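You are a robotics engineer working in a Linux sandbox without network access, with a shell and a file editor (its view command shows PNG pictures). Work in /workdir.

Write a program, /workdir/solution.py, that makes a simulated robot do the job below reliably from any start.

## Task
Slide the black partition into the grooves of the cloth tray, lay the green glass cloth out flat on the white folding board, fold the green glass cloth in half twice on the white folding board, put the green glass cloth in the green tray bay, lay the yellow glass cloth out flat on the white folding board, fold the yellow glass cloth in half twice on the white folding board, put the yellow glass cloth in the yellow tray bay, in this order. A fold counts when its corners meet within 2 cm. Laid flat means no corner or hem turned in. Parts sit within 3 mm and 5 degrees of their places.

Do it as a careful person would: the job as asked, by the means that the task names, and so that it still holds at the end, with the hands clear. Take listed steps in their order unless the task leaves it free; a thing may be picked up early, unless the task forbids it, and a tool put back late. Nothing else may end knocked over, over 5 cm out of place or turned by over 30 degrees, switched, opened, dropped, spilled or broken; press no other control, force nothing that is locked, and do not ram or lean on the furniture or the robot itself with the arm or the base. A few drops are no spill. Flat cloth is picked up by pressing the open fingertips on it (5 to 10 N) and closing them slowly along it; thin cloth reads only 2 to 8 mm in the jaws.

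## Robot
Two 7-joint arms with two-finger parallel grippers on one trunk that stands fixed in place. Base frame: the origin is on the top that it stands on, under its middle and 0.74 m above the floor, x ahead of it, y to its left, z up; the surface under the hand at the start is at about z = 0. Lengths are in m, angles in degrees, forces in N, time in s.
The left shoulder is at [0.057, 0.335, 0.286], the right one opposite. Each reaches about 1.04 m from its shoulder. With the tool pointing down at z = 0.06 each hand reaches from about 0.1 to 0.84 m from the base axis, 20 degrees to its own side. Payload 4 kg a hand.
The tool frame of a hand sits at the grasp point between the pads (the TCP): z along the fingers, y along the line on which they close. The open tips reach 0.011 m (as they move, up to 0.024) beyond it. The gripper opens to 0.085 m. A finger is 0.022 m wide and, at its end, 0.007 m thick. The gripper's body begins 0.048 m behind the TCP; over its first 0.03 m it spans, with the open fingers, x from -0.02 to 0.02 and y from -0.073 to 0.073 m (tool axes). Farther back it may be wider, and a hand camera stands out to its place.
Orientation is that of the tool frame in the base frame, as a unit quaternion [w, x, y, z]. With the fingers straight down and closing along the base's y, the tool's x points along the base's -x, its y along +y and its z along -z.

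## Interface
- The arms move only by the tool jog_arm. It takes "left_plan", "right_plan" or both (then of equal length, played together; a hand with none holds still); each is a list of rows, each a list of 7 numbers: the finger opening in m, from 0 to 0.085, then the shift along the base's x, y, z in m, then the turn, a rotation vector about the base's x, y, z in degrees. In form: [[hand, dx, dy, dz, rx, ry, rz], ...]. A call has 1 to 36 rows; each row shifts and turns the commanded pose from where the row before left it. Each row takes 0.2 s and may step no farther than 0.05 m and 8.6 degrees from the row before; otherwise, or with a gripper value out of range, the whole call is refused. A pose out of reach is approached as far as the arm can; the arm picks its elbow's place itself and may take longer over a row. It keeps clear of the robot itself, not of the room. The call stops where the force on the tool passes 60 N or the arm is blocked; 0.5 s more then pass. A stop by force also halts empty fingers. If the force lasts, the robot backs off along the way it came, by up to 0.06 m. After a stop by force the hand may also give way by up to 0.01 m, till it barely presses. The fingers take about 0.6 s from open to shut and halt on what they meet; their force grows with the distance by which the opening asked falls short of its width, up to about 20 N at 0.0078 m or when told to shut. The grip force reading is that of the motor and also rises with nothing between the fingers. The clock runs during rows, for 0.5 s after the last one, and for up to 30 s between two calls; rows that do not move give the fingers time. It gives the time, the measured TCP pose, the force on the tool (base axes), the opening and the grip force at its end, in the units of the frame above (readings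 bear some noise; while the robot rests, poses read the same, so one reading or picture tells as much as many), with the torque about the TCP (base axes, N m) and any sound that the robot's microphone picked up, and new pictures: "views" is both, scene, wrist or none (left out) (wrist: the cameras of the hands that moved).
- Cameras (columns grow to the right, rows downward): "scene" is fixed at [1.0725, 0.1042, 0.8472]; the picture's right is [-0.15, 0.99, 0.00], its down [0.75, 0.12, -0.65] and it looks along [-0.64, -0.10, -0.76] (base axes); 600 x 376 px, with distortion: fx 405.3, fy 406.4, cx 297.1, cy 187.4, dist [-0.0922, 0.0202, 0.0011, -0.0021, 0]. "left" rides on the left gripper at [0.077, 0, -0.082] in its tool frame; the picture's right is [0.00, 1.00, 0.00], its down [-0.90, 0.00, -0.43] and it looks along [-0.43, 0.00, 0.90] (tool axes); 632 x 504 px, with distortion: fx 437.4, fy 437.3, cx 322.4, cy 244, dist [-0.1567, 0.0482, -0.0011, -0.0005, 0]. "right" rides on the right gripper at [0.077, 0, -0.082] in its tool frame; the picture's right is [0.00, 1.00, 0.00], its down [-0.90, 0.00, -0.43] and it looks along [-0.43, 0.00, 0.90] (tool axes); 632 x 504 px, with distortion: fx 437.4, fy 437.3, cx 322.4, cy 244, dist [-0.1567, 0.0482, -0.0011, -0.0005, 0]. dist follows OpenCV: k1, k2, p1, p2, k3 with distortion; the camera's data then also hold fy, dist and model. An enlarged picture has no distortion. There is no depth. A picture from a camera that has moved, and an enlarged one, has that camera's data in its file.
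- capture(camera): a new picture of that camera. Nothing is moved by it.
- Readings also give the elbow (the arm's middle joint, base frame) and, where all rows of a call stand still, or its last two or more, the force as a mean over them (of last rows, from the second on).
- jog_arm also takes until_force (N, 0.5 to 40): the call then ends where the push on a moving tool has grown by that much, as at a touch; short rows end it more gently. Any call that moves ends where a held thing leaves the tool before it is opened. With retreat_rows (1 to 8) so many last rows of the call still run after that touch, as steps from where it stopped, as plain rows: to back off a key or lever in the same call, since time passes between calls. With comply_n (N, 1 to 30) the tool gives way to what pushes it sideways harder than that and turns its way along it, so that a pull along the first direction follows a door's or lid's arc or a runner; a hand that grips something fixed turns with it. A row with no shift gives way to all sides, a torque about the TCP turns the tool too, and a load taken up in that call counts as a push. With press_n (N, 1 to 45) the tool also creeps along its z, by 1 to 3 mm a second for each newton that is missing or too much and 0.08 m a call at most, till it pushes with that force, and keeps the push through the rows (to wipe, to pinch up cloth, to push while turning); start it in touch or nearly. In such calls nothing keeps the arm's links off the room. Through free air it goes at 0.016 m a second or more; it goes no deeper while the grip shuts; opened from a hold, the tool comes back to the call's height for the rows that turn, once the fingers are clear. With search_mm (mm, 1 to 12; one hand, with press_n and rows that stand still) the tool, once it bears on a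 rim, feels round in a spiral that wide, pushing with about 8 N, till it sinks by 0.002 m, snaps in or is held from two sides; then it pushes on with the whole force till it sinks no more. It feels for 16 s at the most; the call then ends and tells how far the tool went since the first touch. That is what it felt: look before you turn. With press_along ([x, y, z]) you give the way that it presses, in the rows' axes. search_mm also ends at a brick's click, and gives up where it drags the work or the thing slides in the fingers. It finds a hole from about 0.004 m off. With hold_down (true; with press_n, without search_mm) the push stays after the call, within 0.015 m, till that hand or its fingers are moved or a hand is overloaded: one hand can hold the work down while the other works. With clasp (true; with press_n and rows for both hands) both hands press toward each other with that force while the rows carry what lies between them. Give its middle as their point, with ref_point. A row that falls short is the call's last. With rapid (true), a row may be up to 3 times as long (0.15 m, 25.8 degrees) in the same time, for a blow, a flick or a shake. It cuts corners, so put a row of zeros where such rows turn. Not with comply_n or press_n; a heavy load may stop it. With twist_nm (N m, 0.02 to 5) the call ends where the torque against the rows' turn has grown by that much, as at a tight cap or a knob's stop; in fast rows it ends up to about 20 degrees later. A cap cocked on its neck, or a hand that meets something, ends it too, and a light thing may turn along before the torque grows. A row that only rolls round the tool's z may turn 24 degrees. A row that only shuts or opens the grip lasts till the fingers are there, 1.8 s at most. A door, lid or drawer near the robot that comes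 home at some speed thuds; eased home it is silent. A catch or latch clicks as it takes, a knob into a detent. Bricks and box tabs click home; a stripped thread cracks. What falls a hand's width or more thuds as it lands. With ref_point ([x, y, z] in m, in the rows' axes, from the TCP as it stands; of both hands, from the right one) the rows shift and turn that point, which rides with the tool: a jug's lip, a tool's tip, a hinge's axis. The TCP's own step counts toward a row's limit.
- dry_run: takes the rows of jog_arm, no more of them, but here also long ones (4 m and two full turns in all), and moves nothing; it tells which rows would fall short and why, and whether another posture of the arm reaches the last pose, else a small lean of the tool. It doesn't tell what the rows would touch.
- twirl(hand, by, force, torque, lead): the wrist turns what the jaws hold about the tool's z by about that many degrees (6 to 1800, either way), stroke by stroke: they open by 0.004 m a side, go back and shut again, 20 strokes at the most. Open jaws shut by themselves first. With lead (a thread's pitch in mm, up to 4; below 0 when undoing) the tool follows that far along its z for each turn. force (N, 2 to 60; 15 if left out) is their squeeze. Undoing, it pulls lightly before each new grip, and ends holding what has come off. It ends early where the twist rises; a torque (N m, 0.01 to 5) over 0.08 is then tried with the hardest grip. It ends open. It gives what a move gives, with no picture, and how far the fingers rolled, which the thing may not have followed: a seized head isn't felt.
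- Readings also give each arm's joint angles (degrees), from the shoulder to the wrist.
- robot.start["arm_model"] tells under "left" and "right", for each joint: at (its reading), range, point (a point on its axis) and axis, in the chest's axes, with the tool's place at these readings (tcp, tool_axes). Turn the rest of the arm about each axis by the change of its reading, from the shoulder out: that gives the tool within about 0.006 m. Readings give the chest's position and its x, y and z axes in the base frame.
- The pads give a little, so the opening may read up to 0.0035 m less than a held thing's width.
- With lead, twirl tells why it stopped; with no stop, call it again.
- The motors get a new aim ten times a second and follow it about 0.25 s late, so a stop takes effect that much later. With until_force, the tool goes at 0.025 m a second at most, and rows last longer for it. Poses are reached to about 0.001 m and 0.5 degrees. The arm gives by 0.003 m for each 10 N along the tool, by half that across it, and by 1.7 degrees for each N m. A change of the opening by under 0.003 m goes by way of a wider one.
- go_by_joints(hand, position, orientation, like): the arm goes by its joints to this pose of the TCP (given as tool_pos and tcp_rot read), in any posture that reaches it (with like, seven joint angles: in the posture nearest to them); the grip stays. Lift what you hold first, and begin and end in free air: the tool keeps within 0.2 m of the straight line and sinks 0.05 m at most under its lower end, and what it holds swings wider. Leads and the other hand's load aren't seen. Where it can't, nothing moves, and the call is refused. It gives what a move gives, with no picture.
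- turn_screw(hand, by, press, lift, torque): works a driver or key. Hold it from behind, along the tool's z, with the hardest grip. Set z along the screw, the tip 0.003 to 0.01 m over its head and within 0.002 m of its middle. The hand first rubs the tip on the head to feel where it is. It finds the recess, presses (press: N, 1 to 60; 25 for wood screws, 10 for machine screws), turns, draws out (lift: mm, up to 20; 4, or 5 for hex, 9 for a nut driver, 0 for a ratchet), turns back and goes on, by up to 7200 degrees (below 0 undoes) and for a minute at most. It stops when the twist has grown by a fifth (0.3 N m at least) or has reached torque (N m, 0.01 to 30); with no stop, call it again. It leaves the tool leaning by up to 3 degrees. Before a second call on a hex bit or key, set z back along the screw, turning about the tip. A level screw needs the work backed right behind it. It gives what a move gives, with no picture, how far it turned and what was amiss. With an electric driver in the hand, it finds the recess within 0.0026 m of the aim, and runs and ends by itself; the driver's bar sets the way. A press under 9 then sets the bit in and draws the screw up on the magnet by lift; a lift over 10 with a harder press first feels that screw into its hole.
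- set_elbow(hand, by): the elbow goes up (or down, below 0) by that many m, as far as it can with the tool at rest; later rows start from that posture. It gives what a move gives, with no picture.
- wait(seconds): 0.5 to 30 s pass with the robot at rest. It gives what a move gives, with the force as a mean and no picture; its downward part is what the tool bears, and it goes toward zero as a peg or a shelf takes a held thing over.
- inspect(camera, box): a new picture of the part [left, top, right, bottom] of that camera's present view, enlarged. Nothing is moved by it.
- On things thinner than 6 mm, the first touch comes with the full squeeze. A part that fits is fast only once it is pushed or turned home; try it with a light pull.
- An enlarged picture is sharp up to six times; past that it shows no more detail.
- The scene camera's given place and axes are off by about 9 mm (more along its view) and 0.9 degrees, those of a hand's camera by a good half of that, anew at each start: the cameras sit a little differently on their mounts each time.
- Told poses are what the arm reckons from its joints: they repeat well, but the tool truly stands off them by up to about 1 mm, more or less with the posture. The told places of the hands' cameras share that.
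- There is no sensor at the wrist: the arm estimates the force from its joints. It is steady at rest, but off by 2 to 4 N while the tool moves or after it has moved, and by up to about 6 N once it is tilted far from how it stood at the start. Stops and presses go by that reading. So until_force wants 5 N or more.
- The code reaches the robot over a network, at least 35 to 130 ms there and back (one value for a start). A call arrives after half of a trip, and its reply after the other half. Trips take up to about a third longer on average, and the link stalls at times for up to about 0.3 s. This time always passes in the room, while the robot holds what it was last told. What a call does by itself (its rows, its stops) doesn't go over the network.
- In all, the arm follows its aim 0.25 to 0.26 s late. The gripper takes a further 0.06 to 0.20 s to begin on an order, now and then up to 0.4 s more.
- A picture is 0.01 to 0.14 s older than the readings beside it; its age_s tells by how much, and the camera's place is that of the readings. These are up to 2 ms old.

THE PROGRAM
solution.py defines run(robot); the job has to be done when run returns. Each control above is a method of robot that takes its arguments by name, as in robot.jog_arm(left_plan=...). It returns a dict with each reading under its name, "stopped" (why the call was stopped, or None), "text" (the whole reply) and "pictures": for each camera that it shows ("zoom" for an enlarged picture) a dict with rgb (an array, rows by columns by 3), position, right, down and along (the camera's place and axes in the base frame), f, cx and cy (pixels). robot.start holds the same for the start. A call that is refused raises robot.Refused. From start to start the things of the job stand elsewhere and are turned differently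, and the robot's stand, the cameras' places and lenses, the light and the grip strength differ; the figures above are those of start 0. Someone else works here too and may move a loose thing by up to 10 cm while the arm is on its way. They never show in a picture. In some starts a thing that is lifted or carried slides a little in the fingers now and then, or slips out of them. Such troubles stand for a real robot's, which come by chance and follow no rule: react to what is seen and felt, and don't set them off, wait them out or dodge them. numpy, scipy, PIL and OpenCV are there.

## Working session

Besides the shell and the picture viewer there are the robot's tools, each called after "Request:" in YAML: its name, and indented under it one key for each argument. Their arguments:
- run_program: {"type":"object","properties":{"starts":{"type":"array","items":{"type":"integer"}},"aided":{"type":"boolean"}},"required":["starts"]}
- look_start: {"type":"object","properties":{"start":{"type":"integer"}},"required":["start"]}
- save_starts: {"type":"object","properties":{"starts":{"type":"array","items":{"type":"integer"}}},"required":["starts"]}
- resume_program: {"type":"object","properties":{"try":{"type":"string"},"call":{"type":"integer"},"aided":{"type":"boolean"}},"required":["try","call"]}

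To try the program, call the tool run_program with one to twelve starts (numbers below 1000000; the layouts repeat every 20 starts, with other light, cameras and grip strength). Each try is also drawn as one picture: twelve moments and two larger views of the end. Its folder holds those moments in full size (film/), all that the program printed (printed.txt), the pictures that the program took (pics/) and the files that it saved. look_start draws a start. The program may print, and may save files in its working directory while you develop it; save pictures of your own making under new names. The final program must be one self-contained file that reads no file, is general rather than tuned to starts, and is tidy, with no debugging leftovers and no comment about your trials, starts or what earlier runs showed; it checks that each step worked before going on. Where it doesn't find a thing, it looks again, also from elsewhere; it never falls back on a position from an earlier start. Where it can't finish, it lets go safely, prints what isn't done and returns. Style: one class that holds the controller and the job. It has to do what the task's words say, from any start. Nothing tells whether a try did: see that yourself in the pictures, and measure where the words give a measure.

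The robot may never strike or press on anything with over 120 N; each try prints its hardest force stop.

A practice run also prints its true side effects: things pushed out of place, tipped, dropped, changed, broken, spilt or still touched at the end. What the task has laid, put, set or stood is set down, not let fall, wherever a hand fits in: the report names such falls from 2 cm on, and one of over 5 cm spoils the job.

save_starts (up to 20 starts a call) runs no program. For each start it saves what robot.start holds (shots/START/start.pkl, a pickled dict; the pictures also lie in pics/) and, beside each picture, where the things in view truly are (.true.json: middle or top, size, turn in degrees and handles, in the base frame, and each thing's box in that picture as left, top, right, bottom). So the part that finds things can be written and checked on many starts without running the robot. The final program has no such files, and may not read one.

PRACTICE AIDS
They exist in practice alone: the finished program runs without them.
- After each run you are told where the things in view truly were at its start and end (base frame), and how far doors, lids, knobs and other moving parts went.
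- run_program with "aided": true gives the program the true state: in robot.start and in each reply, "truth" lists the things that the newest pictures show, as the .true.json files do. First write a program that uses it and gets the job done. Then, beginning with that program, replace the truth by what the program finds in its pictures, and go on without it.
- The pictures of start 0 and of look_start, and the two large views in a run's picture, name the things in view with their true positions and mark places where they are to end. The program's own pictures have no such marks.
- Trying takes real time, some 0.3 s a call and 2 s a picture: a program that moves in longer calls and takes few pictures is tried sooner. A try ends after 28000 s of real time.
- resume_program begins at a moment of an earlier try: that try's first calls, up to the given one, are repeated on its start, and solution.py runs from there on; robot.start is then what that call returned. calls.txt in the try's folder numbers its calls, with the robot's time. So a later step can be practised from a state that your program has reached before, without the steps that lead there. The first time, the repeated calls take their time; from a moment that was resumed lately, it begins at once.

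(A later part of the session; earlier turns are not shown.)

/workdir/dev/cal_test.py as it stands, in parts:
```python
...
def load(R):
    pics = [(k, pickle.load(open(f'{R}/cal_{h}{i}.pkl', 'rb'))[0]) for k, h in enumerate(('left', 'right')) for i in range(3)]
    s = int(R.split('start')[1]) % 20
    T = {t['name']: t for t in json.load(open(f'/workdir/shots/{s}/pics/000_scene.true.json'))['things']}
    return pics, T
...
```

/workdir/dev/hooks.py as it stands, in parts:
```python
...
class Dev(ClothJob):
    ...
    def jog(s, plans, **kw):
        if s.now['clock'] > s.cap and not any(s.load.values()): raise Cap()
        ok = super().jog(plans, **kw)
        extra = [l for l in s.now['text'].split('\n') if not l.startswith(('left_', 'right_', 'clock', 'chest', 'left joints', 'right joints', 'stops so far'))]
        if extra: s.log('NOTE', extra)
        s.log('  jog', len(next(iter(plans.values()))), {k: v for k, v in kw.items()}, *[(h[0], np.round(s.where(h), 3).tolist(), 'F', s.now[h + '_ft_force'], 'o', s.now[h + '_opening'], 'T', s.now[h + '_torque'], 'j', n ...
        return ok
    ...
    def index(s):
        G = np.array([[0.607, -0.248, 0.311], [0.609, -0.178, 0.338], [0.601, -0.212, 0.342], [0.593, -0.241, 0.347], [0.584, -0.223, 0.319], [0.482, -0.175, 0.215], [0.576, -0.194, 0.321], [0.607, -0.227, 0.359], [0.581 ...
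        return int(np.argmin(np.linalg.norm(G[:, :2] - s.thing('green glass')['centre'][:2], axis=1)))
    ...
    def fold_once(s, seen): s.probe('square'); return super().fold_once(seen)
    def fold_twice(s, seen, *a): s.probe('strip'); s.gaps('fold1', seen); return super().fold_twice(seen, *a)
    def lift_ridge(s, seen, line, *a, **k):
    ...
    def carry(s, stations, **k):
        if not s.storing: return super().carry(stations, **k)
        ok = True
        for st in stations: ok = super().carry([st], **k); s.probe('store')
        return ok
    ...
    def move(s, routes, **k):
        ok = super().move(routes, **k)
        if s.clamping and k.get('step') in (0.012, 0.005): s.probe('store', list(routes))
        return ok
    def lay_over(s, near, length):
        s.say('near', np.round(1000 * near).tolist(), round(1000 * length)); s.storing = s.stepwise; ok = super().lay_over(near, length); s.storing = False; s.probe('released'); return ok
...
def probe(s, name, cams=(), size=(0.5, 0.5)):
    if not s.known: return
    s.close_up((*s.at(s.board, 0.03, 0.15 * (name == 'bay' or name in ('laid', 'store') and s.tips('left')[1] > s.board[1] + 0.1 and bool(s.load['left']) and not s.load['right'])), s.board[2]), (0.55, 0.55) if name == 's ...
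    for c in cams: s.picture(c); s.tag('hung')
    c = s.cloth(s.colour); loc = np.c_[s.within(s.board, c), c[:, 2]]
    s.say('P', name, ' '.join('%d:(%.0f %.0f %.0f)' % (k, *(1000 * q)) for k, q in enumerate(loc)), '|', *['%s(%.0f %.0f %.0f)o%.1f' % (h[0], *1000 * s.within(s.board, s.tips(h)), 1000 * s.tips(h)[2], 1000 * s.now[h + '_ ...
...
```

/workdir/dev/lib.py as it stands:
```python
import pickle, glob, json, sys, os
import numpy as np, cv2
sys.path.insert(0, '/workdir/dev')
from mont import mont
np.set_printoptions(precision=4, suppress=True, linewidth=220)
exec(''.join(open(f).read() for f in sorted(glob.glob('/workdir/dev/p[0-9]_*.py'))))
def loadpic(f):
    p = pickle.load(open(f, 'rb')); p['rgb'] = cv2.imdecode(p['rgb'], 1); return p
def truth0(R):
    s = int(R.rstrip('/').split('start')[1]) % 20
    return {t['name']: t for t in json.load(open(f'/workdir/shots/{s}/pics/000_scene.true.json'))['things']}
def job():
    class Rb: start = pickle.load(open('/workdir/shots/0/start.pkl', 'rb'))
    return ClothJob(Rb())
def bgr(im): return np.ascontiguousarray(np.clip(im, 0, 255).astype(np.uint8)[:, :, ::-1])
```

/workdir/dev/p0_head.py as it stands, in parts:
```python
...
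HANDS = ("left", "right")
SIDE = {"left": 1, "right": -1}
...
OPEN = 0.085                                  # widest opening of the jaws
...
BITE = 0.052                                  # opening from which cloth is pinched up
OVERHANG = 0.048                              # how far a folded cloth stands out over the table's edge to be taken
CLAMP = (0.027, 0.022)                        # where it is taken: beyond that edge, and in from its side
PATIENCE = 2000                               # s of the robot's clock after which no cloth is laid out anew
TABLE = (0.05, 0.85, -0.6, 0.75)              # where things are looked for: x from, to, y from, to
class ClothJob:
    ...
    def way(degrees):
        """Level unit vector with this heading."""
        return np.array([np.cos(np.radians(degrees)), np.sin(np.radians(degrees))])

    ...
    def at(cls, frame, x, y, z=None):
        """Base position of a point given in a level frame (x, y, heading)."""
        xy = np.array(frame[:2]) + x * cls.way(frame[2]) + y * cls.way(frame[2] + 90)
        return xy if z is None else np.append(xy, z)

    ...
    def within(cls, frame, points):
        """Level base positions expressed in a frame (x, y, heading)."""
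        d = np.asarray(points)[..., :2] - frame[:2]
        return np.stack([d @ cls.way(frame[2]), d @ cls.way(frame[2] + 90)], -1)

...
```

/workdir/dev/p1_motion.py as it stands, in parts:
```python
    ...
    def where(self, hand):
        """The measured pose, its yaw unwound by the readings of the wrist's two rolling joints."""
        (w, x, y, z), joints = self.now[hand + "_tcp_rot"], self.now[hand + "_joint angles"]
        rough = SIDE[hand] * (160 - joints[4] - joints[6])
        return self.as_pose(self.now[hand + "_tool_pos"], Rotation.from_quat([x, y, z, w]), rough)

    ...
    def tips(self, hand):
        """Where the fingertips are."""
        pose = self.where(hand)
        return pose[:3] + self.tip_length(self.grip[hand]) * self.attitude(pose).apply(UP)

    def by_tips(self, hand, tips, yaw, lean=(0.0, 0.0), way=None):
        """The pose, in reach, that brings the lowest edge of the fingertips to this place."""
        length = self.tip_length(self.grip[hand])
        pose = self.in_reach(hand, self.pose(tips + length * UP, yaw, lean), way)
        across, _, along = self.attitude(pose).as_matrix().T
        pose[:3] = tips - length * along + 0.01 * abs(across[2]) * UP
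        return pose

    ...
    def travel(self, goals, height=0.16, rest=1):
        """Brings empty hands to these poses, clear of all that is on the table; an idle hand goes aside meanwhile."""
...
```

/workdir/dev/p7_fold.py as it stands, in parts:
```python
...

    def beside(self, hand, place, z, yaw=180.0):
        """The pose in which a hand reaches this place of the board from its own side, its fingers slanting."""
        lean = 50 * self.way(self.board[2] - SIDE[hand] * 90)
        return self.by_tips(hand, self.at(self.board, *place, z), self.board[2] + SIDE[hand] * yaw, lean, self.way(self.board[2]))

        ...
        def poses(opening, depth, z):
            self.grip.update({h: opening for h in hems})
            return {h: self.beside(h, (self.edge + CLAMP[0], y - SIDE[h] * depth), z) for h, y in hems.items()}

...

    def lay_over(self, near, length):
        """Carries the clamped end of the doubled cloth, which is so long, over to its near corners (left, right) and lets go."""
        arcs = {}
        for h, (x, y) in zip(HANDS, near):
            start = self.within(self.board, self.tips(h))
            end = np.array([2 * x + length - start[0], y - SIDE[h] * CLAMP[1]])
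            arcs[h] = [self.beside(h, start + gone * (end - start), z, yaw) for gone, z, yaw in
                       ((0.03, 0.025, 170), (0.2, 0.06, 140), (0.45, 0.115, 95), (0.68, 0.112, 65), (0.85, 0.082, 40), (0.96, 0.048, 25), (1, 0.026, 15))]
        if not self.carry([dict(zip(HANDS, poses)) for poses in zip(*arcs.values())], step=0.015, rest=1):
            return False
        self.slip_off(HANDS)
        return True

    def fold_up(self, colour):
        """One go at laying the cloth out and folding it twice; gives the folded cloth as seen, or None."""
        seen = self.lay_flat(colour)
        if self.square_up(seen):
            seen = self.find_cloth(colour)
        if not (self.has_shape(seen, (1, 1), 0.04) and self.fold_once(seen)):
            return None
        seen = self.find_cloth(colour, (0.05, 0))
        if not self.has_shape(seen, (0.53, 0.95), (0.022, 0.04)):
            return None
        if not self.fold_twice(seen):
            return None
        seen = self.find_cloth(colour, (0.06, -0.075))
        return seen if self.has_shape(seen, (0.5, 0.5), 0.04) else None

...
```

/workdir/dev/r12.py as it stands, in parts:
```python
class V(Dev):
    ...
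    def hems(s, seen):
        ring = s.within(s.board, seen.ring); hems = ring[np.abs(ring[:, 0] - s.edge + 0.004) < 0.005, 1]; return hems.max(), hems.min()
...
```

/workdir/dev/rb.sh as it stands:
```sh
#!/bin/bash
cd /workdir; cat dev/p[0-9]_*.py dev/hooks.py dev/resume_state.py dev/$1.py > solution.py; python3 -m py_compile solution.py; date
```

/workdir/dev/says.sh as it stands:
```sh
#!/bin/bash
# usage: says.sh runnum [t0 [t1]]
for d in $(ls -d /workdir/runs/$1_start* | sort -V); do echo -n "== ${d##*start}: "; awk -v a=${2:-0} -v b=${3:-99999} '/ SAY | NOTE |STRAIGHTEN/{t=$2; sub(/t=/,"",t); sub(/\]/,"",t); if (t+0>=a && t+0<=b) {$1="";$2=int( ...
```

```bash
cd /workdir/dev; cat p2_see.py; grep -h "calib" ../runs/054_start*/log.txt | cut -c1-140; cat resume_state.py r11.py
```

```text
    # ---------------------------------------------------------------- pictures

    @staticmethod
    def axes(pic):
        return np.stack([pic["right"], pic["down"], pic["along"]], 1)

    @classmethod
    def remounted(cls, pic, error):
        """The picture with its told place and axes corrected by the error of the camera's mount."""
        u, _, v = np.linalg.svd(pic["told"][1])
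        axes = u @ v @ Rotation.from_rotvec(error[3:]).as_matrix()
        return dict(pic, position=pic["told"][0] + u @ v @ error[:3], right=axes[:, 0], down=axes[:, 1], along=axes[:, 2])

    def calibrated(self, pic, camera):
        pic = {"fy": pic["f"], "dist": np.zeros(5), **pic, "camera": camera, "told": (pic["position"], self.axes(pic)),
               "opening": self.now.get(camera + "_opening")}
        return self.remounted(pic, self.mount[camera])

    def picture(self, camera):
        return self.calibrated(self.robot.capture(camera=camera)["pictures"][camera], camera)

    def close_up(self, frame, size, whole=None):
        """An enlarged picture of a level rectangle: by the scene camera, or by the one that has just taken this whole picture."""
        whole = whole or self.calibrated(self.robot.start["pictures"]["scene"], "scene")
        pixels = np.clip(self.project(whole, self.rectangle(frame, size, 0.0)), 0, whole["rgb"].shape[1::-1])
        box = [int(v) for v in (*pixels.min(0), *pixels.max(0))]
        return self.calibrated(self.robot.inspect(camera=whole["camera"], box=box)["pictures"]["zoom"], whole["camera"])

    def view_pose(self, hand, target, height, yaw, slant=15.0):
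        """Where the hand has to be for its camera, at this height, to see the target slanting down."""
        camera = np.append(target[:2] - self.way(yaw) * height * np.tan(np.radians(slant)), height)
        upright = self.pose((0, 0, 0), yaw)
        return self.in_reach(hand, self.pose(camera - self.attitude(upright).apply(CAMERA), yaw))

    def view(self, hand, target, height, yaw, slant=15.0):
        self.grip[hand] = OPEN
        self.travel({hand: self.view_pose(hand, target, height, yaw, slant)}, rest=2)
        return self.picture(hand)

    def survey(self):
        """Pictures of the table: by the scene camera, then by the hands' cameras from several places."""
        self.park()
        yield self.picture("scene")
        for hand, spots in (("left", ((0.47, 0.13), (0.46, 0.44), (0.33, 0.2))), ("right", ((0.5, -0.22), (0.33, -0.2)))):
            for spot in spots:
                yield self.view(hand, np.array(spot), 0.55, SIDE[hand] * 5, 17)

    def search(self, finder, name):
        for pic in self.survey():
            found = finder(pic)
            if found is not None:
                return found
        raise RuntimeError("the %s was not found" % name)

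    @classmethod
    def project(cls, pic, points):
        local = (np.asarray(points, float) - pic["position"]) @ cls.axes(pic)
        x, y = np.moveaxis(local[..., :2] / np.maximum(local[..., 2:], 1e-6), -1, 0)
        k1, k2, p1, p2, k3 = pic["dist"]
        r2 = np.minimum(x * x + y * y, 2.0)
        gain = 1 + r2 * (k1 + r2 * (k2 + r2 * k3))
        u = x * gain + 2 * p1 * x * y + p2 * (r2 + 2 * x * x)
        v = y * gain + p1 * (r2 + 2 * y * y) + 2 * p2 * x * y
        return np.stack([pic["cx"] + pic["f"] * u, pic["cy"] + pic["fy"] * v], -1).astype(np.float32)

    @staticmethod
    def unhidden(pic, pixels):
        """Which pixels lie in the picture and are not covered by the camera's own fingers."""
        u, v = pixels[..., 0], pixels[..., 1]
        rows, columns = pic["rgb"].shape[:2]
        inside = (u > 2) & (u < columns - 3) & (v > 2) & (v < rows - 3)
        if pic["camera"] == "scene":
            return inside
        beyond_tips = v < pic["cy"] + (0.12 if pic["opening"] > 0.08 else 0.03) * pic["f"]
        return inside & (beyond_tips | (np.abs(u - pic["cx"]) < (3.9 * pic["opening"] - 0.06) * pic["f"]))

    @classmethod
    def top_view(cls, pic, box, z, cell):
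        """The picture as a map of the level z (rows along x, columns along y), and which cells it shows."""
        x, y = np.meshgrid(np.arange(box[0], box[1], cell), np.arange(box[2], box[3], cell), indexing="ij")
        pixels = cls.project(pic, np.stack([x, y, np.full_like(x, z)], -1))
        return cv2.remap(pic["rgb"], pixels, None, cv2.INTER_LINEAR).astype(np.float32), cls.unhidden(pic, pixels)

    @staticmethod
    def coloured(image, colour):
        """Mask of the green or the yellow parts of an image."""
        red, green, blue = np.moveaxis(np.log(cv2.GaussianBlur(image, (0, 0), 0.8) + 8), -1, 0)
        tint = green - (red + blue) / 2
        if colour == "green":
            return (tint > 0.11) & (green > red + 0.07) & (green > blue - 0.03) & (green > 3.6)
        return (tint > 0.14) & (red > blue + 0.55) & (red > green - 0.03) & (red > 3.9)

    @classmethod
    def rectangles(cls, mask, box, cell, clean):
        """For each patch of a map: its frame (y along the longer side), length, width and how well it fills them."""
        mask = cv2.morphologyEx(mask.astype(np.uint8), cv2.MORPH_OPEN, np.ones((int(clean / cell) | 1,) * 2))
        for contour in cv2.findContours(mask, cv2.RETR_EXTERNAL, cv2.CHAIN_APPROX_SIMPLE)[0]:
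            corners = cv2.boxPoints(cv2.minAreaRect(contour))[:, ::-1] * cell + [box[0], box[2]]
            short, long = sorted((corners[1] - corners[0], corners[2] - corners[1]), key=np.linalg.norm)
            length, width = np.linalg.norm(long), np.linalg.norm(short)
            frame = np.array([*corners.mean(0), cls.wrap(cls.heading(long) - 90, 180)])
            yield frame, length, width, cv2.contourArea(contour) * cell ** 2 / max(length * width, 1e-9)

    def spot_board(self, pic):
        image, shown = self.top_view(pic, TABLE, BOARD[2], 0.004)
        white = image.min(2) * shown
        for share in (0.7, 0.8, 0.6):
            for frame, length, width, fill in self.rectangles(white > share * np.percentile(white, 96), TABLE, 0.004, 0.06):
                if 0.32 < width and length < 0.39 and fill > 0.85:
                    return np.array([*frame[:2], self.wrap(frame[2], 90)])
        return None

    def spot_tray(self, pic):
        """The tray's frame; its x points to the green bay."""
        image, shown = self.top_view(pic, TABLE, TRAY_FLOOR, 0.003)
        labels = [[frame for frame, length, width, fill in self.rectangles(self.coloured(image, c) & shown, TABLE, 0.003, 0.009)
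                   if 0.1 < width and length < 0.19 and fill > 0.82] for c in ("green", "yellow")]
        for green in labels[0]:
            for yellow in labels[1]:
                apart = green[:2] - yellow[:2]
                if abs(np.linalg.norm(apart) - 2 * BAY_OFFSET) < 0.03:
                    return np.array([*(green[:2] + yellow[:2]) / 2, self.heading(apart)])
        return None

    def dark_patches(self, pic, z):
        """Frames of the dark grey patches of the partition's size that the left hand reaches, the likeliest first."""
        image, shown = self.top_view(pic, TABLE, z, 0.002)
        red, green, blue = np.moveaxis(image + 1, -1, 0)
        table = shown & (blue > 1.2 * red)
        if not table.any():
            return []
        grey = shown & (blue / red < 0.89 * np.median((blue / red)[table])) & (blue > 0.6 * green)
        found = []
        for darkness in (0.55, 0.85):
            dark = cv2.morphologyEx(np.uint8(grey & (blue < darkness * np.median(blue[table]))), cv2.MORPH_CLOSE, np.ones((3, 3)))
            for frame, length, width, fill in self.rectangles(dark, TABLE, 0.002, 0.006):
                known = any(np.linalg.norm(frame[:2] - other[:2]) < 0.015 for _, other in found)
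                if 0.16 < length < 0.27 and width < 0.11 and fill > 0.5 and frame[0] > 0.15 and frame[1] > -0.15 and not known:
                    found.append((abs(length - PARTITION[1]) + 0.3 * abs(width - PARTITION[2]) - 0.05 * fill, frame))
        return [frame for _, frame in sorted(found, key=lambda patch: patch[0])]

    # ---------------------------------------------------------------- fitting outlines

    @staticmethod
    def contrast(pic, kind):
        """An image in which a thing of this kind is brighter than what surrounds it."""
        red, green, blue = np.moveaxis(pic["rgb"].astype(np.float32), -1, 0)
        return {"white": red, "label": green - np.minimum(red, blue), "black": -100 * np.log(blue + 30)}[kind]

    @classmethod
    def outer_edges(cls, pic, frame, size, kind):
        """The outline of a box on the table; each edge is (one end, other end, way out, kind of contrast)."""
        edges = []
        for k in range(4):
            out = np.append(cls.way(frame[2] + 90 * k), 0)
            top, foot = cls.rectangle(frame, size, size[2]), cls.rectangle(frame, size, 0.0)
            corners = foot if size[2] > 0.01 and (pic["position"] - top[k]) @ out > 0 else top
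            edges.append((corners[k], corners[(k + 1) % 4], out, kind))
        return edges

    @classmethod
    def label_edges(cls, pic, tray, size=LABEL):
        return [edge for side in (1, -1) for edge in
                cls.outer_edges(pic, (*cls.at(tray, side * BAY_OFFSET, 0), tray[2]), (*size, TRAY_FLOOR), "label")]

    @classmethod
    def edge_rays(cls, pic, edge, span):
        """Rays (in the camera's axes) to where the picture shows this edge, at most span from where it should be."""
        a, b, out, kind = edge
        spots = a + np.linspace(0.06, 0.94, 25)[:, None] * (b - a)
        offsets = np.arange(-span, span + 1e-9, 0.00025)
        pixels = cls.project(pic, spots[:, None] + offsets[:, None] * out)
        profile = cv2.remap(cls.contrast(pic, kind), pixels, None, cv2.INTER_LINEAR)
        slope = -4 * np.gradient(cv2.GaussianBlur(profile, (0, 0), 2.5, sigmaY=0.01), axis=1)
        shown = cls.unhidden(pic, pixels)
        peak, row = (slope * shown).argmax(1), np.arange(len(spots))
        k = np.clip(peak, 4, len(offsets) - 5)
        good = (k == peak) & (slope[row, k] > 5) & shown[row, k - 4] & shown[row, k + 4]
        before, top, after = (slope[row, k + d] for d in (-1, 0, 1))
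        found = offsets[k] + 0.000125 * (before - after) / np.minimum(before - 2 * top + after, -1e-9)
        return ((spots + found[:, None] * out)[good] - pic["position"]) @ cls.axes(pic)

    @classmethod
    def fit(cls, model, guess, spread, spans):
        """Fits numbers so that the edges lie on the pictures; model(numbers) lists (picture, edges).

        Gives the numbers and the share of the expected edge points that agree with them."""
        numbers = guess = np.array(guess, float)

        def misses(x):
            rows = []
            for (pic, edges), found in zip(model(x), rays):
                for (a, b, _, _), ray in zip(edges, found):
                    normal = cls.unit(np.cross(a - pic["position"], b - a))
                    rows.append(ray @ cls.axes(pic).T @ normal / 0.0004)
            return np.concatenate(rows + [2 * (x - guess) / spread])

        for span in spans:
            rays = [[cls.edge_rays(pic, edge, span) for edge in edges] for pic, edges in model(numbers)]
            result = least_squares(misses, numbers, x_scale=spread, loss="cauchy" if span < 0.01 else "soft_l1", max_nfev=25)
            numbers = result.x
        expected = sum(cls.unhidden(pic, cls.project(pic, a + np.linspace(0.06, 0.94, 25)[:, None] * (b - a))).sum()
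                       for pic, edges in model(numbers) for a, b, _, _ in edges)
        return numbers, np.sum(np.abs(result.fun[:-len(guess)]) < 3) / max(expected, 20)

    def fit_tray(self, pic, guess):
        """The tray's frame, if the picture shows it near this guess."""
        frame, share = self.fit(lambda x: [(pic, self.label_edges(pic, x) + self.outer_edges(pic, x, TRAY, "white"))],
                                guess, np.array([0.05, 0.05, 10]), (0.012, 0.005, 0.002))
        return frame if share > 0.35 else None

    def follow_tray(self):
        """Checks that the tray is where it was measured, and finds it anew if it is not."""
        def measure(near):
            return self.fit_tray(self.close_up(near, (0.5, 0.3)) if self.overseen else self.view("left", near, 0.4, 90, 13), near)

        if self.load["left"] and not self.overseen:
            return
        frame = measure(self.tray)
        if frame is None:
            guess = self.spot_tray(self.picture("scene"))
            if guess is None and any(self.load.values()):
                return
            guess = self.search(self.spot_tray, "cloth tray") if guess is None else guess
            frame = measure(guess)
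            frame = guess if frame is None else frame
        if np.linalg.norm(frame[:2] - self.tray[:2]) > 0.004 or abs(frame[2] - self.tray[2]) > 1.5:
            self.tray = frame

    def table_edge(self, pic):
        """The board's x at which the table ends; None where the picture shows no end within reach."""
        xs = np.arange(BOARD[0] / 2 + 0.012, BOARD[0] / 2 + 0.12, 0.001)
        pixels = self.project(pic, [[self.at(self.board, x, y, 0.0) for x in xs] for y in np.linspace(-0.14, 0.14, 29)])
        strip = np.log(cv2.remap(pic["rgb"], pixels, None, cv2.INTER_LINEAR) + 8.0)
        hue = np.ma.median(np.ma.array(strip[..., 2] - strip[..., 0], mask=~self.unhidden(pic, pixels)), axis=0)
        change = np.ma.filled(np.abs(hue[6:] - hue[:-6]), 0)
        return xs[change.argmax() + 3] if change.max() > 0.2 else None

    def calibrate(self):
        """Finds the board, the tray and the table's far edge, and from several views the errors of the camera mounts.

        Notes whether the scene camera oversees the board from the front, where the arms are not in its way."""
        board, tray = self.search(self.spot_board, "folding board"), self.search(self.spot_tray, "cloth tray")
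        of_board = [self.view(hand, self.at(board, x, SIDE[hand] * y), height, SIDE[hand] * yaw) for hand in ("right", "left")
                    for x, y, height, yaw in ((-0.02, 0.1, 0.4, 90), (-0.04, -0.02, 0.36, 10), (-0.07, 0.16, 0.27, 10),
                                              (-0.12, 0.13, 0.26, 180), (-0.12, -0.05, 0.3, 180))]
        of_tray = [self.view("left", self.at(tray, x, y), height, yaw, 13)
                   for x, y, height, yaw in ((0.06, 0.04, 0.3, 180), (-0.04, -0.04, 0.3, 180), (0, 0.02, 0.4, 90))]

        def by_hands(x):
            seen = [self.remounted(p, x[:6] if p["camera"] == "left" else x[6:12]) for p in of_board + of_tray]
            return ([(p, self.outer_edges(p, x[12:15], (*x[18:20], BOARD[2]), "white")) for p in seen[:len(of_board)]]
                    + [(p, self.label_edges(p, x[15:18], x[20:22])) for p in seen[len(of_board):]])

        def by_scene(x):
            p = self.remounted(overview, x)
            return [(p, self.outer_edges(p, self.board, BOARD, "white") + self.label_edges(p, self.tray)
                     + self.outer_edges(p, self.tray, TRAY, "white"))]

        guess = [*np.zeros(12), *self.refine(board, of_board, self.spot_board),
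                 *self.refine(tray, of_tray, self.spot_tray), *BOARD[:2], *LABEL]
        spread = np.array(([0.004] * 3 + [0.008] * 3) * 2 + [0.05, 0.05, 10] * 2 + [0.003] * 4)
        x, share = self.fit(by_hands, guess, spread, (0.02, 0.01, 0.004, 0.002))
        if share < 0.75:
            return False
        self.mount["left"], self.mount["right"], self.board, self.tray = x[:6], x[6:12], x[12:15], x[15:18]
        ends = [x for x in (self.table_edge(self.remounted(p, self.mount[p["camera"]])) for p in of_board) if x is not None]
        self.edge = np.median(ends) if len(ends) > 1 else None
        self.park()
        overview = self.close_up((*(self.board[:2] * 0.62 + self.tray[:2] * 0.38), self.board[2]), (0.46, 0.7))
        spotted = self.spot_board(self.remounted(overview, np.zeros(6)))
        shift = np.zeros(2) if spotted is None else self.board[:2] - spotted[:2]
        guess = np.append(np.append(shift, 0) @ overview["told"][1], np.zeros(3))
        self.mount["scene"], share = self.fit(by_scene, guess, np.full(6, 0.02), (0.012, 0.006, 0.003))
        self.overseen = share > 0.4 and overview["position"][0] > self.board[0]
        if share <= 0.4:
            self.mount["scene"] = guess
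        return True

    @staticmethod
    def refine(frame, pictures, finder):
        """The middle one of the frames that these closer pictures give, if they give any."""
        return np.median([found for found in map(finder, pictures) if found is not None] or [frame], axis=0)

[102 t=47.8] SAY calib True board [1.1 0.2] tray [0.8 0.3] edge 0.213 overseen True
[108 t=52.9] SAY calib True board [-0.7  0.1] tray [-0.4  0.2] edge 0.213 overseen True
[115 t=49.8] SAY calib True board [-0.2  0.1] tray [-0.3  0.1] edge 0.213 overseen True
[103 t=47.9] SAY calib True board [0.5 0.2] tray [0.5 0. ] edge 0.214 overseen True
[122 t=57.8] SAY calib True board [-1.   0.9] tray [-0.6  0.6] edge 0.213 overseen False
[114 t=48.7] SAY calib True board [-1.1 -0.6] tray [-0.7 -0.3] edge 0.213 overseen True
[109 t=45.9] SAY calib True board [-0.1 -0.3] tray [ 0.  -0.1] edge 0.213 overseen True
[115 t=50.3] SAY calib True board [-0.2 -0.9] tray [-0.5 -0.3] edge 0.213 overseen True
[102 t=47.4] SAY calib True board [-0.4  0. ] tray [-0.8  0. ] edge 0.213 overseen True
[106 t=49.2] SAY calib True board [0.6 1.7] tray [0.5 2.1] edge 0.214 overseen True
[121 t=53.6] SAY calib True board [-0.1  1.1] tray [0.3 0.9] edge 0.213 overseen False
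[109 t=45.4] SAY calib True board [-0.4  0.8] tray [-0.1  0.9] edge 0.213 overseen True
def resumed(robot, cls=None):
    robot.start.setdefault('arm_model', {'left': {'point': [[0.06, 0.33, -0.1283], [0.0574, 0.3347, 0.0], [0.1523, 0.3936, 0.1784], [0.2476, 0.4419, 0.3598], [0.401, 0.316, 0.2959], [0.4802, 0.2543, 0.2619], [0.4801, 0.2544, 0.0945]]}, 'right': {'point': [[0.06, -0.33, -0.1283], [0.0596, -0.3354, 0.0], [0.1301, -0.3476, 0.198], [0.1976, -0.3484, 0.3973], [0.3523, -0.2191, 0.3441], [0.4326, -0.1558, 0.3163], [0.4327, -0.1557, 0.1488]]}})
    robot.start['pictures'] = robot.capture(camera='scene')['pictures']
    s = (cls or Dev)(robot); s.mount = {h: np.array(v) for h, v in {'left': [0.003225861719089489, 0.0011895971689189853, 0.008824508130366823, -0.001500686749846192, -0.0009256982896733956, -0.0012087497397882201], 'scene': [-0.015053080471259375, -0.001553392639462759, -0.010317039166928199, -0.007805660352424945, 0.009803423103055226, -0.0005306022307257514], 'right': [-0.002841645102253734, -0.003659928651876768, 0.005964606124718655, -0.0052816149462752635, 0.0011593268000008742, 0.006564422585783302]}.items()}; s.board = np.array([0.48461785893763243, 0.10410171665192706, -0.0036154507160217854]); s.tray = np.array([0.46964684051294314, 0.41444477216541936, -0.11479032416253637])
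    s.stand = np.array([0.26933104918090467, 0.12951390078682162, -0.12915165422079827]); s.edge = 0.213; s.overseen = True; s.cap = 1e9; s.log('edge', s.edge)
    for h in HANDS:
        if s.grip[h] < 0.012: s.grip[h] = 0.0
    return s
class V(Dev):
    colour = 'yellow'; stepwise = True
    def will_meet(s, *a): super().will_meet(*a); return True
def body(s):
    seen = s.find_cloth('yellow')
    ok = s.fold_once(seen); s.say('fold1 ->', ok); s.put_down()
    if not ok: return
    seen = s.find_cloth('yellow', (0.05, 0))
    folded = s.fold_twice(seen); s.say('fold2 ->', folded); s.put_down()
    seen = s.find_cloth('yellow', (0.06, -0.075))
    if s.has_shape(seen, (0.5, 0.5), 0.04): s.say('store', s.store(seen))
def run(robot):
    s = resumed(robot, V); s.cap = 420; guarded(s, body)
```

```bash
cd /workdir/dev; mkdir -p old057; cp p[0-9]_*.py old057/; cat ed.py; cat > /tmp/x.py <<'EOF'
from ed import *
s = open('p7_fold.py').read()
a, b = s.index('    def beside('), s.index('    def fold_twice(')
s = s[:a] + '''    def beside(self, hand, place, z, opening=0.0, yaw=180.0):
        """The pose in which a hand, slanting in from its own side, has its lower fingertip at this place of the board."""
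        self.grip[hand], inward = opening, self.way(self.board[2] - SIDE[hand] * 90)
        middle = self.at(self.board, *place, z) + opening / 2 * np.append(self.way(SLANT)[0] * inward, self.way(SLANT)[1])
        return self.by_tips(hand, middle, self.board[2] + SIDE[hand] * yaw, SLANT * inward, self.way(self.board[2]))

    def move_upper_finger(self, places, z, opening, yaw=180.0):
        """Opens or shuts slanting jaws while their lower fingertips stay at these places."""
        plans = {}
        for h, place in places.items():
            openings = np.linspace(self.grip[h], opening, 2 + int(abs(opening - self.grip[h]) / 0.015))[1:]
            steps = np.diff([self.where(h)] + [self.beside(h, place, z, o, yaw) for o in openings], axis=0)
            plans[h] = [[o, *step[:3], 0, 0, 0] for o, step in zip(openings, steps)] + [[opening] + [0] * 6]
        self.jog(plans)

    def clamp(self, hems, least):
        """Takes cloth that stands out over the table's edge from the side, with one finger under all its layers.

        hems gives for each hand the board's y at which the cloth ends on its side; the jaws have to read at least so much."""
        def places(depth):
            return {h: (self.edge + CLAMP[0], y - SIDE[h] * depth) for h, y in hems.items()}

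        def route(*stops):
            return {h: [self.beside(h, places(depth)[h], z, OPEN) for depth, z in stops] for h in hems}

        if (self.travel({h: poses[0] for h, poses in route((-0.012, 0.02)).items()}, height=0.12)
                and self.move(route((-0.012, -0.048), (CLAMP[1], -0.048)), step=0.015)
                and self.move(route((CLAMP[1], 0.004)), step=0.008)):
            self.move_upper_finger(places(CLAMP[1]), 0.004, 0.0)
            if all(self.now[h + "_opening"] > least for h in hems):
                self.load.update({h: SimpleNamespace(cloth=True, opening=0.03, stay=0.0) for h in hems})
                return True
            self.move_upper_finger(places(CLAMP[1]), 0.004, OPEN)
        self.move(route((-0.015, min(self.tips(h)[2] for h in hems) - 0.035), (-0.015, 0.04)), step=0.02)
        return False

''' + s[b:]
a, b = s.index('    def lay_over('), s.index('    def fold_up(')
s = s[:a] + '''    def lay_over(self, near, length):
        """Carries the clamped end of the doubled cloth, which is so long, over to its near corners (left, right) and lets go."""
        starts = {h: self.within(self.board, self.tips(h)) for h in HANDS}
        ends = {h: np.array([2 * x + length - starts[h][0], y - SIDE[h] * (CLAMP[1] - 0.002)]) for h, (x, y) in zip(HANDS, near)}
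        arc = ((0.03, 0.03, 170), (0.2, 0.065, 140), (0.45, 0.11, 95), (0.68, 0.105, 65), (0.85, 0.075, 40), (0.96, 0.04, 20), (1, 0.021, 10))
        if not self.carry([{h: self.beside(h, starts[h] + gone * (ends[h] - starts[h]), z, 0.0, yaw) for h in HANDS} for gone, z, yaw in arc],
                          step=0.018, rest=1):
            return False
        self.move_upper_finger(ends, 0.021, 0.018, 10)
        self.load.update({h: None for h in HANDS})
        self.move({h: [self.beside(h, ends[h] + [0, SIDE[h] * out], z, 0.018, 10) for out, z in ((0.032, 0.021), (0.05, 0.05))] for h in HANDS},
                  step=0.012)
        return True

''' + s[b:]
open('p7_fold.py', 'w').write(s)
s = open('p0_head.py').read()
s = s.replace('OVERHANG = 0.048 ', 'OVERHANG = 0.032 ').replace('CLAMP = (0.027, 0.022)                        # where it is taken: beyond that edge, and in from its side\n',
 'CLAMP = (0.023, 0.022)                        # where it is taken: beyond that edge, and in from its side\nSLANT = 55                                    # lean of the fingers that take it\n')
open('p0_head.py', 'w').write(s)
s = open('hooks.py').read()
s = s.replace("if s.clamping and k.get('step') in (0.012, 0.005): s.probe('store', list(routes))", "if s.clamping and k.get('step') in (0.008,): s.probe('store', list(routes))")
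s = s.replace("for st in stations: ok = super().carry([st], **k); s.probe('store')", "for n, st in enumerate(stations): ok = super().carry([st], **k); s.probe('store', list(st) if len(st) == 2 and n > 2 else [])")
s = s.replace("    def lay_over(s, near, length):", "    def move_upper_finger(s, places, *a):\n        super().move_upper_finger(places, *a)\n        if s.stepwise: s.probe('store', list(places))\n    def lay_over(s, near, length):")
open('hooks.py', 'w').write(s)
EOF
PYTHONPATH=. python3 /tmp/x.py; ./rb.sh r11
```

```text
def sub(f,a,b,n=1):
    t=open(f).read(); assert t.count(a)==n,(f,a,t.count(a)); open(f,'w').write(t.replace(a,b))
def cut(f,start,end,new):
    t=open(f).read(); a=t.index(start); b=t.index(end,a+1) if end else len(t); open(f,'w').write(t[:a]+new+t[b:])
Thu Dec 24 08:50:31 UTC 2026
```

Request:
resume_program:
  try: "038_start130"
  call: 137
  aided: true

```text
start 130: the program ran to its end; ended at 370 s after 126 calls; force stops 0; side effects: none; picture: runs/058_start130/film.png
truly, at the start (base frame, m): partition middle [0.27, 0.13, 0.03], turned 90.0 degrees; green glass cloth middle [0.563, -0.243, 0.016], its own corners [[0.557, -0.265, 0.001], [0.67, -0.226, 0.001], [0.556, -0.242, 0.003], [0.548, -0.232, 0.003]], 35% lying open; white folding board top [0.485, 0.105, 0.005], turned 90.0 degrees; green tray bay top [0.564, 0.415, 0.004], turned 90.0 degrees; yellow glass cloth middle [0.297, -0.211, 0.014], its own corners [[0.212, -0.188, 0.003], [0.322, -0.142, 0.001], [0.221, -0.256, 0.001], [0.202, -0.173, 0.001]], 30% lying open; yellow tray bay top [0.376, 0.415, 0.004], turned 90.0 degrees; cloth tray middle [0.47, 0.415, 0.018], turned 90.0 degrees
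truly, at the end (base frame, m): partition middle [0.471, 0.415, 0.034], turned 90.0 degrees; green glass cloth middle [0.563, -0.243, 0.016], its own corners [[0.557, -0.265, 0.001], [0.67, -0.226, 0.001], [0.556, -0.242, 0.003], [0.548, -0.232, 0.003]], 35% lying open; white folding board top [0.485, 0.105, 0.005], turned 90.0 degrees; green tray bay top [0.566, 0.414, 0.004], turned 90.0 degrees; yellow glass cloth middle [0.38, 0.442, 0.013], its own corners [[0.453, 0.504, 0.007], [0.462, 0.483, 0.006], [0.456, 0.492, 0.005], [0.448, 0.48, 0.016]], 26% lying open; yellow tray bay top [0.378, 0.415, 0.004], turned 90.0 degrees; cloth tray middle [0.472, 0.415, 0.018], turned 90.0 degrees; box of nitrile gloves middle [0.02, 0.52, 0.033], turned 85.0 degrees
```

```bash
cd /workdir/dev; ./says.sh 058 255 | tr ';' '\n' | cut -c1-200 | head -80; python3 tags2.py 7 280 look,hung,zoomfold2 262 9999 058_start130
```

```text
== 130:  257 P laid 0:(119 -146 6) 1:(118 133 12) 2:(114 140 7) 3:(117 -132 6) | l(0 130 14)o2.4 r(-0 -130 15)o2.4
 260 P released 0:(118 -147 6) 1:(119 133 12) 2:(115 140 7) 3:(117 -132 6) | l(-30 130 67)o22.4 r(-30 -130 68)o22.4
 260 fold1 -> True
 263 STRAIGHTEN go_ r
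 268 y 0.50/0.54
 268 P strip 0:(118 -147 6) 1:(119 133 12) 2:(115 140 7) 3:(117 -132 6) |
 268 fold1 [140 288] [[-1, 15, 0], [4, -7, 5]]
 285 y 0.45/0.51
 285 P store 0:(245 -8 -13) 1:(-29 -10 12) 2:(-36 -14 7) 3:(233 -13 -10) |
 294 P store 0:(248 -16 28) 1:(-29 -10 12) 2:(-36 -14 7) 3:(236 -18 21) | l(236 -61 38)o85.7 r(237 -100 39)o85.7
 296 P store 0:(243 -13 26) 1:(-29 -10 12) 2:(-36 -14 7) 3:(231 -17 22) | l(233 -44 5)o2.4 r(233 -118 5)o2.4
 296 clamp l2.4 r2.4 {'l': -15, 'r': -146}
 296 P store 0:(243 -13 26) 1:(-29 -10 12) 2:(-36 -14 7) 3:(231 -17 22) | l(233 -44 5)o2.4 r(233 -118 5)o2.4
 296 near [[-36.0, -15.0], [-40.0, -138.0]] 279
 298 P store 0:(235 -14 54) 1:(-29 -10 12) 2:(-36 -14 7) 3:(224 -17 49) | l(226 -44 32)o2.4 r(225 -117 31)o2.4
 300 P store 0:(186 -20 97) 1:(-29 -10 12) 2:(-36 -14 7) 3:(179 -20 87) | l(180 -47 71)o2.4 r(179 -115 71)o2.4
 302 P store 0:(114 -19 146) 1:(-30 -10 12) 2:(-37 -14 7) 3:(114 -18 135) | l(114 -45 119)o2.4 r(111 -112 119)o2.4
 304 P store 0:(52 -15 140) 1:(-30 -10 12) 2:(-37 -14 7) 3:(56 -16 131) | l(55 -42 114)o2.4 r(52 -115 113)o2.4
 306 P store 0:(6 -9 105) 1:(-30 -10 12) 2:(-37 -14 7) 3:(13 -11 98) | l(12 -37 81)o2.4 r(8 -116 80)o2.7
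 308 P store 0:(-23 -6 64) 1:(-30 -10 12) 2:(-37 -14 7) 3:(-15 -10 60) | l(-16 -36 42)o2.4 r(-21 -116 43)o2.4
 310 P store 0:(-32 -6 44) 1:(-30 -10 13) 2:(-37 -14 7) 3:(-26 -10 41) | l(-26 -35 23)o2.4 r(-32 -117 23)o2.4
 311 P store 0:(-57 -30 6) 1:(-36 -20 9) 2:(-42 -24 6) 3:(-43 -28 16) | l(-16 -21 28)o18.0 r(-29 -131 27)o18.4
 313 P released 0:(-57 -30 6) 1:(-36 -20 9) 2:(-42 -24 6) 3:(-43 -28 16) | l(-26 11 59)o18.0 r(-33 -163 59)o18.4
 313 fold2 -> True
 317 y 0.26/0.28
 317 fold2 [145 148] max 23 [[-13, -5, -3], [3, 2, -3], [9, 6, 0], [2, -3, 7]]
 317 P fold2 0:(-57 -30 6) 1:(-36 -20 9) 2:(-42 -24 6) 3:(-43 -28 16) |
 336 y 0.23/0.27
 336 P store 0:(237 1 -14) 1:(244 -20 -17) 2:(241 -14 -17) 3:(245 -14 -4) |
 345 P store 0:(244 -3 31) 1:(252 -26 21) 2:(246 -19 23) 3:(246 -23 31) | l(236 -63 40)o84.8
 347 P store 0:(248 -2 30) 1:(255 -23 17) 2:(247 -18 20) 3:(250 -18 24) | l(237 -40 7)o4.4
 347 clamp l4.4 {'l': -17}
 347 P store 0:(248 -2 30) 1:(255 -23 17) 2:(247 -18 20) 3:(250 -18 24) | l(237 -40 7)o4.4
 347 clamped 4.4
 347 P store 0:(248 -2 30) 1:(255 -23 17) 2:(247 -18 20) 3:(250 -18 24) | l(237 -40 7)o4.4
 347 clamp max 26 [[5, -8, -6], [-3, -3, -3], [0, -3, 1], [-2, 13, 7]]
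 349 P store 0:(238 -10 77) 1:(245 -31 64) 2:(238 -26 67) 3:(241 -25 70) | l(228 -48 53)o4.1
 351 P store 0:(195 -62 182) 1:(201 -83 169) 2:(195 -75 169) 3:(194 -76 172) | l(187 -90 146)o4.1
 353 P store 0:(148 -46 285) 1:(157 -65 271) 2:(151 -58 271) 3:(150 -59 274) |
 358 P store 0:(-198 233 296) 1:(-189 214 282) 2:(-196 221 282) 3:(-196 220 285) |
 359 P store 0:(-140 289 233) 1:(-133 268 219) 2:(-139 276 219) 3:(-140 275 222) | l(-145 262 194)o4.1
 361 P store 0:(-96 327 172) 1:(-91 306 158) 2:(-97 314 158) 3:(-97 313 162) | l(-106 301 135)o4.1
 362 P store 0:(-62 357 112) 1:(-59 336 96) 2:(-64 345 97) 3:(-64 344 101) | l(-75 333 74)o4.1
 364 P store 0:(-42 371 66) 1:(-39 352 49) 2:(-45 361 51) 3:(-45 359 54) | l(-57 351 27)o4.1
 364 P laid 0:(-42 371 66) 1:(-39 352 49) 2:(-45 361 51) 3:(-45 359 54) | l(-57 351 27)o4.1
 367 lay_in_bay True
 370 P bay 0:(-32 400 7) 1:(-23 379 6) 2:(-29 388 5) 3:(-37 376 16) |
 370 bay max 26 [[1, 2, -4], [7, -7, -3], [-2, 14, -2], [-7, -10, 8]]
 370 walls [0. 0.]
 370 store True
 370 END
```

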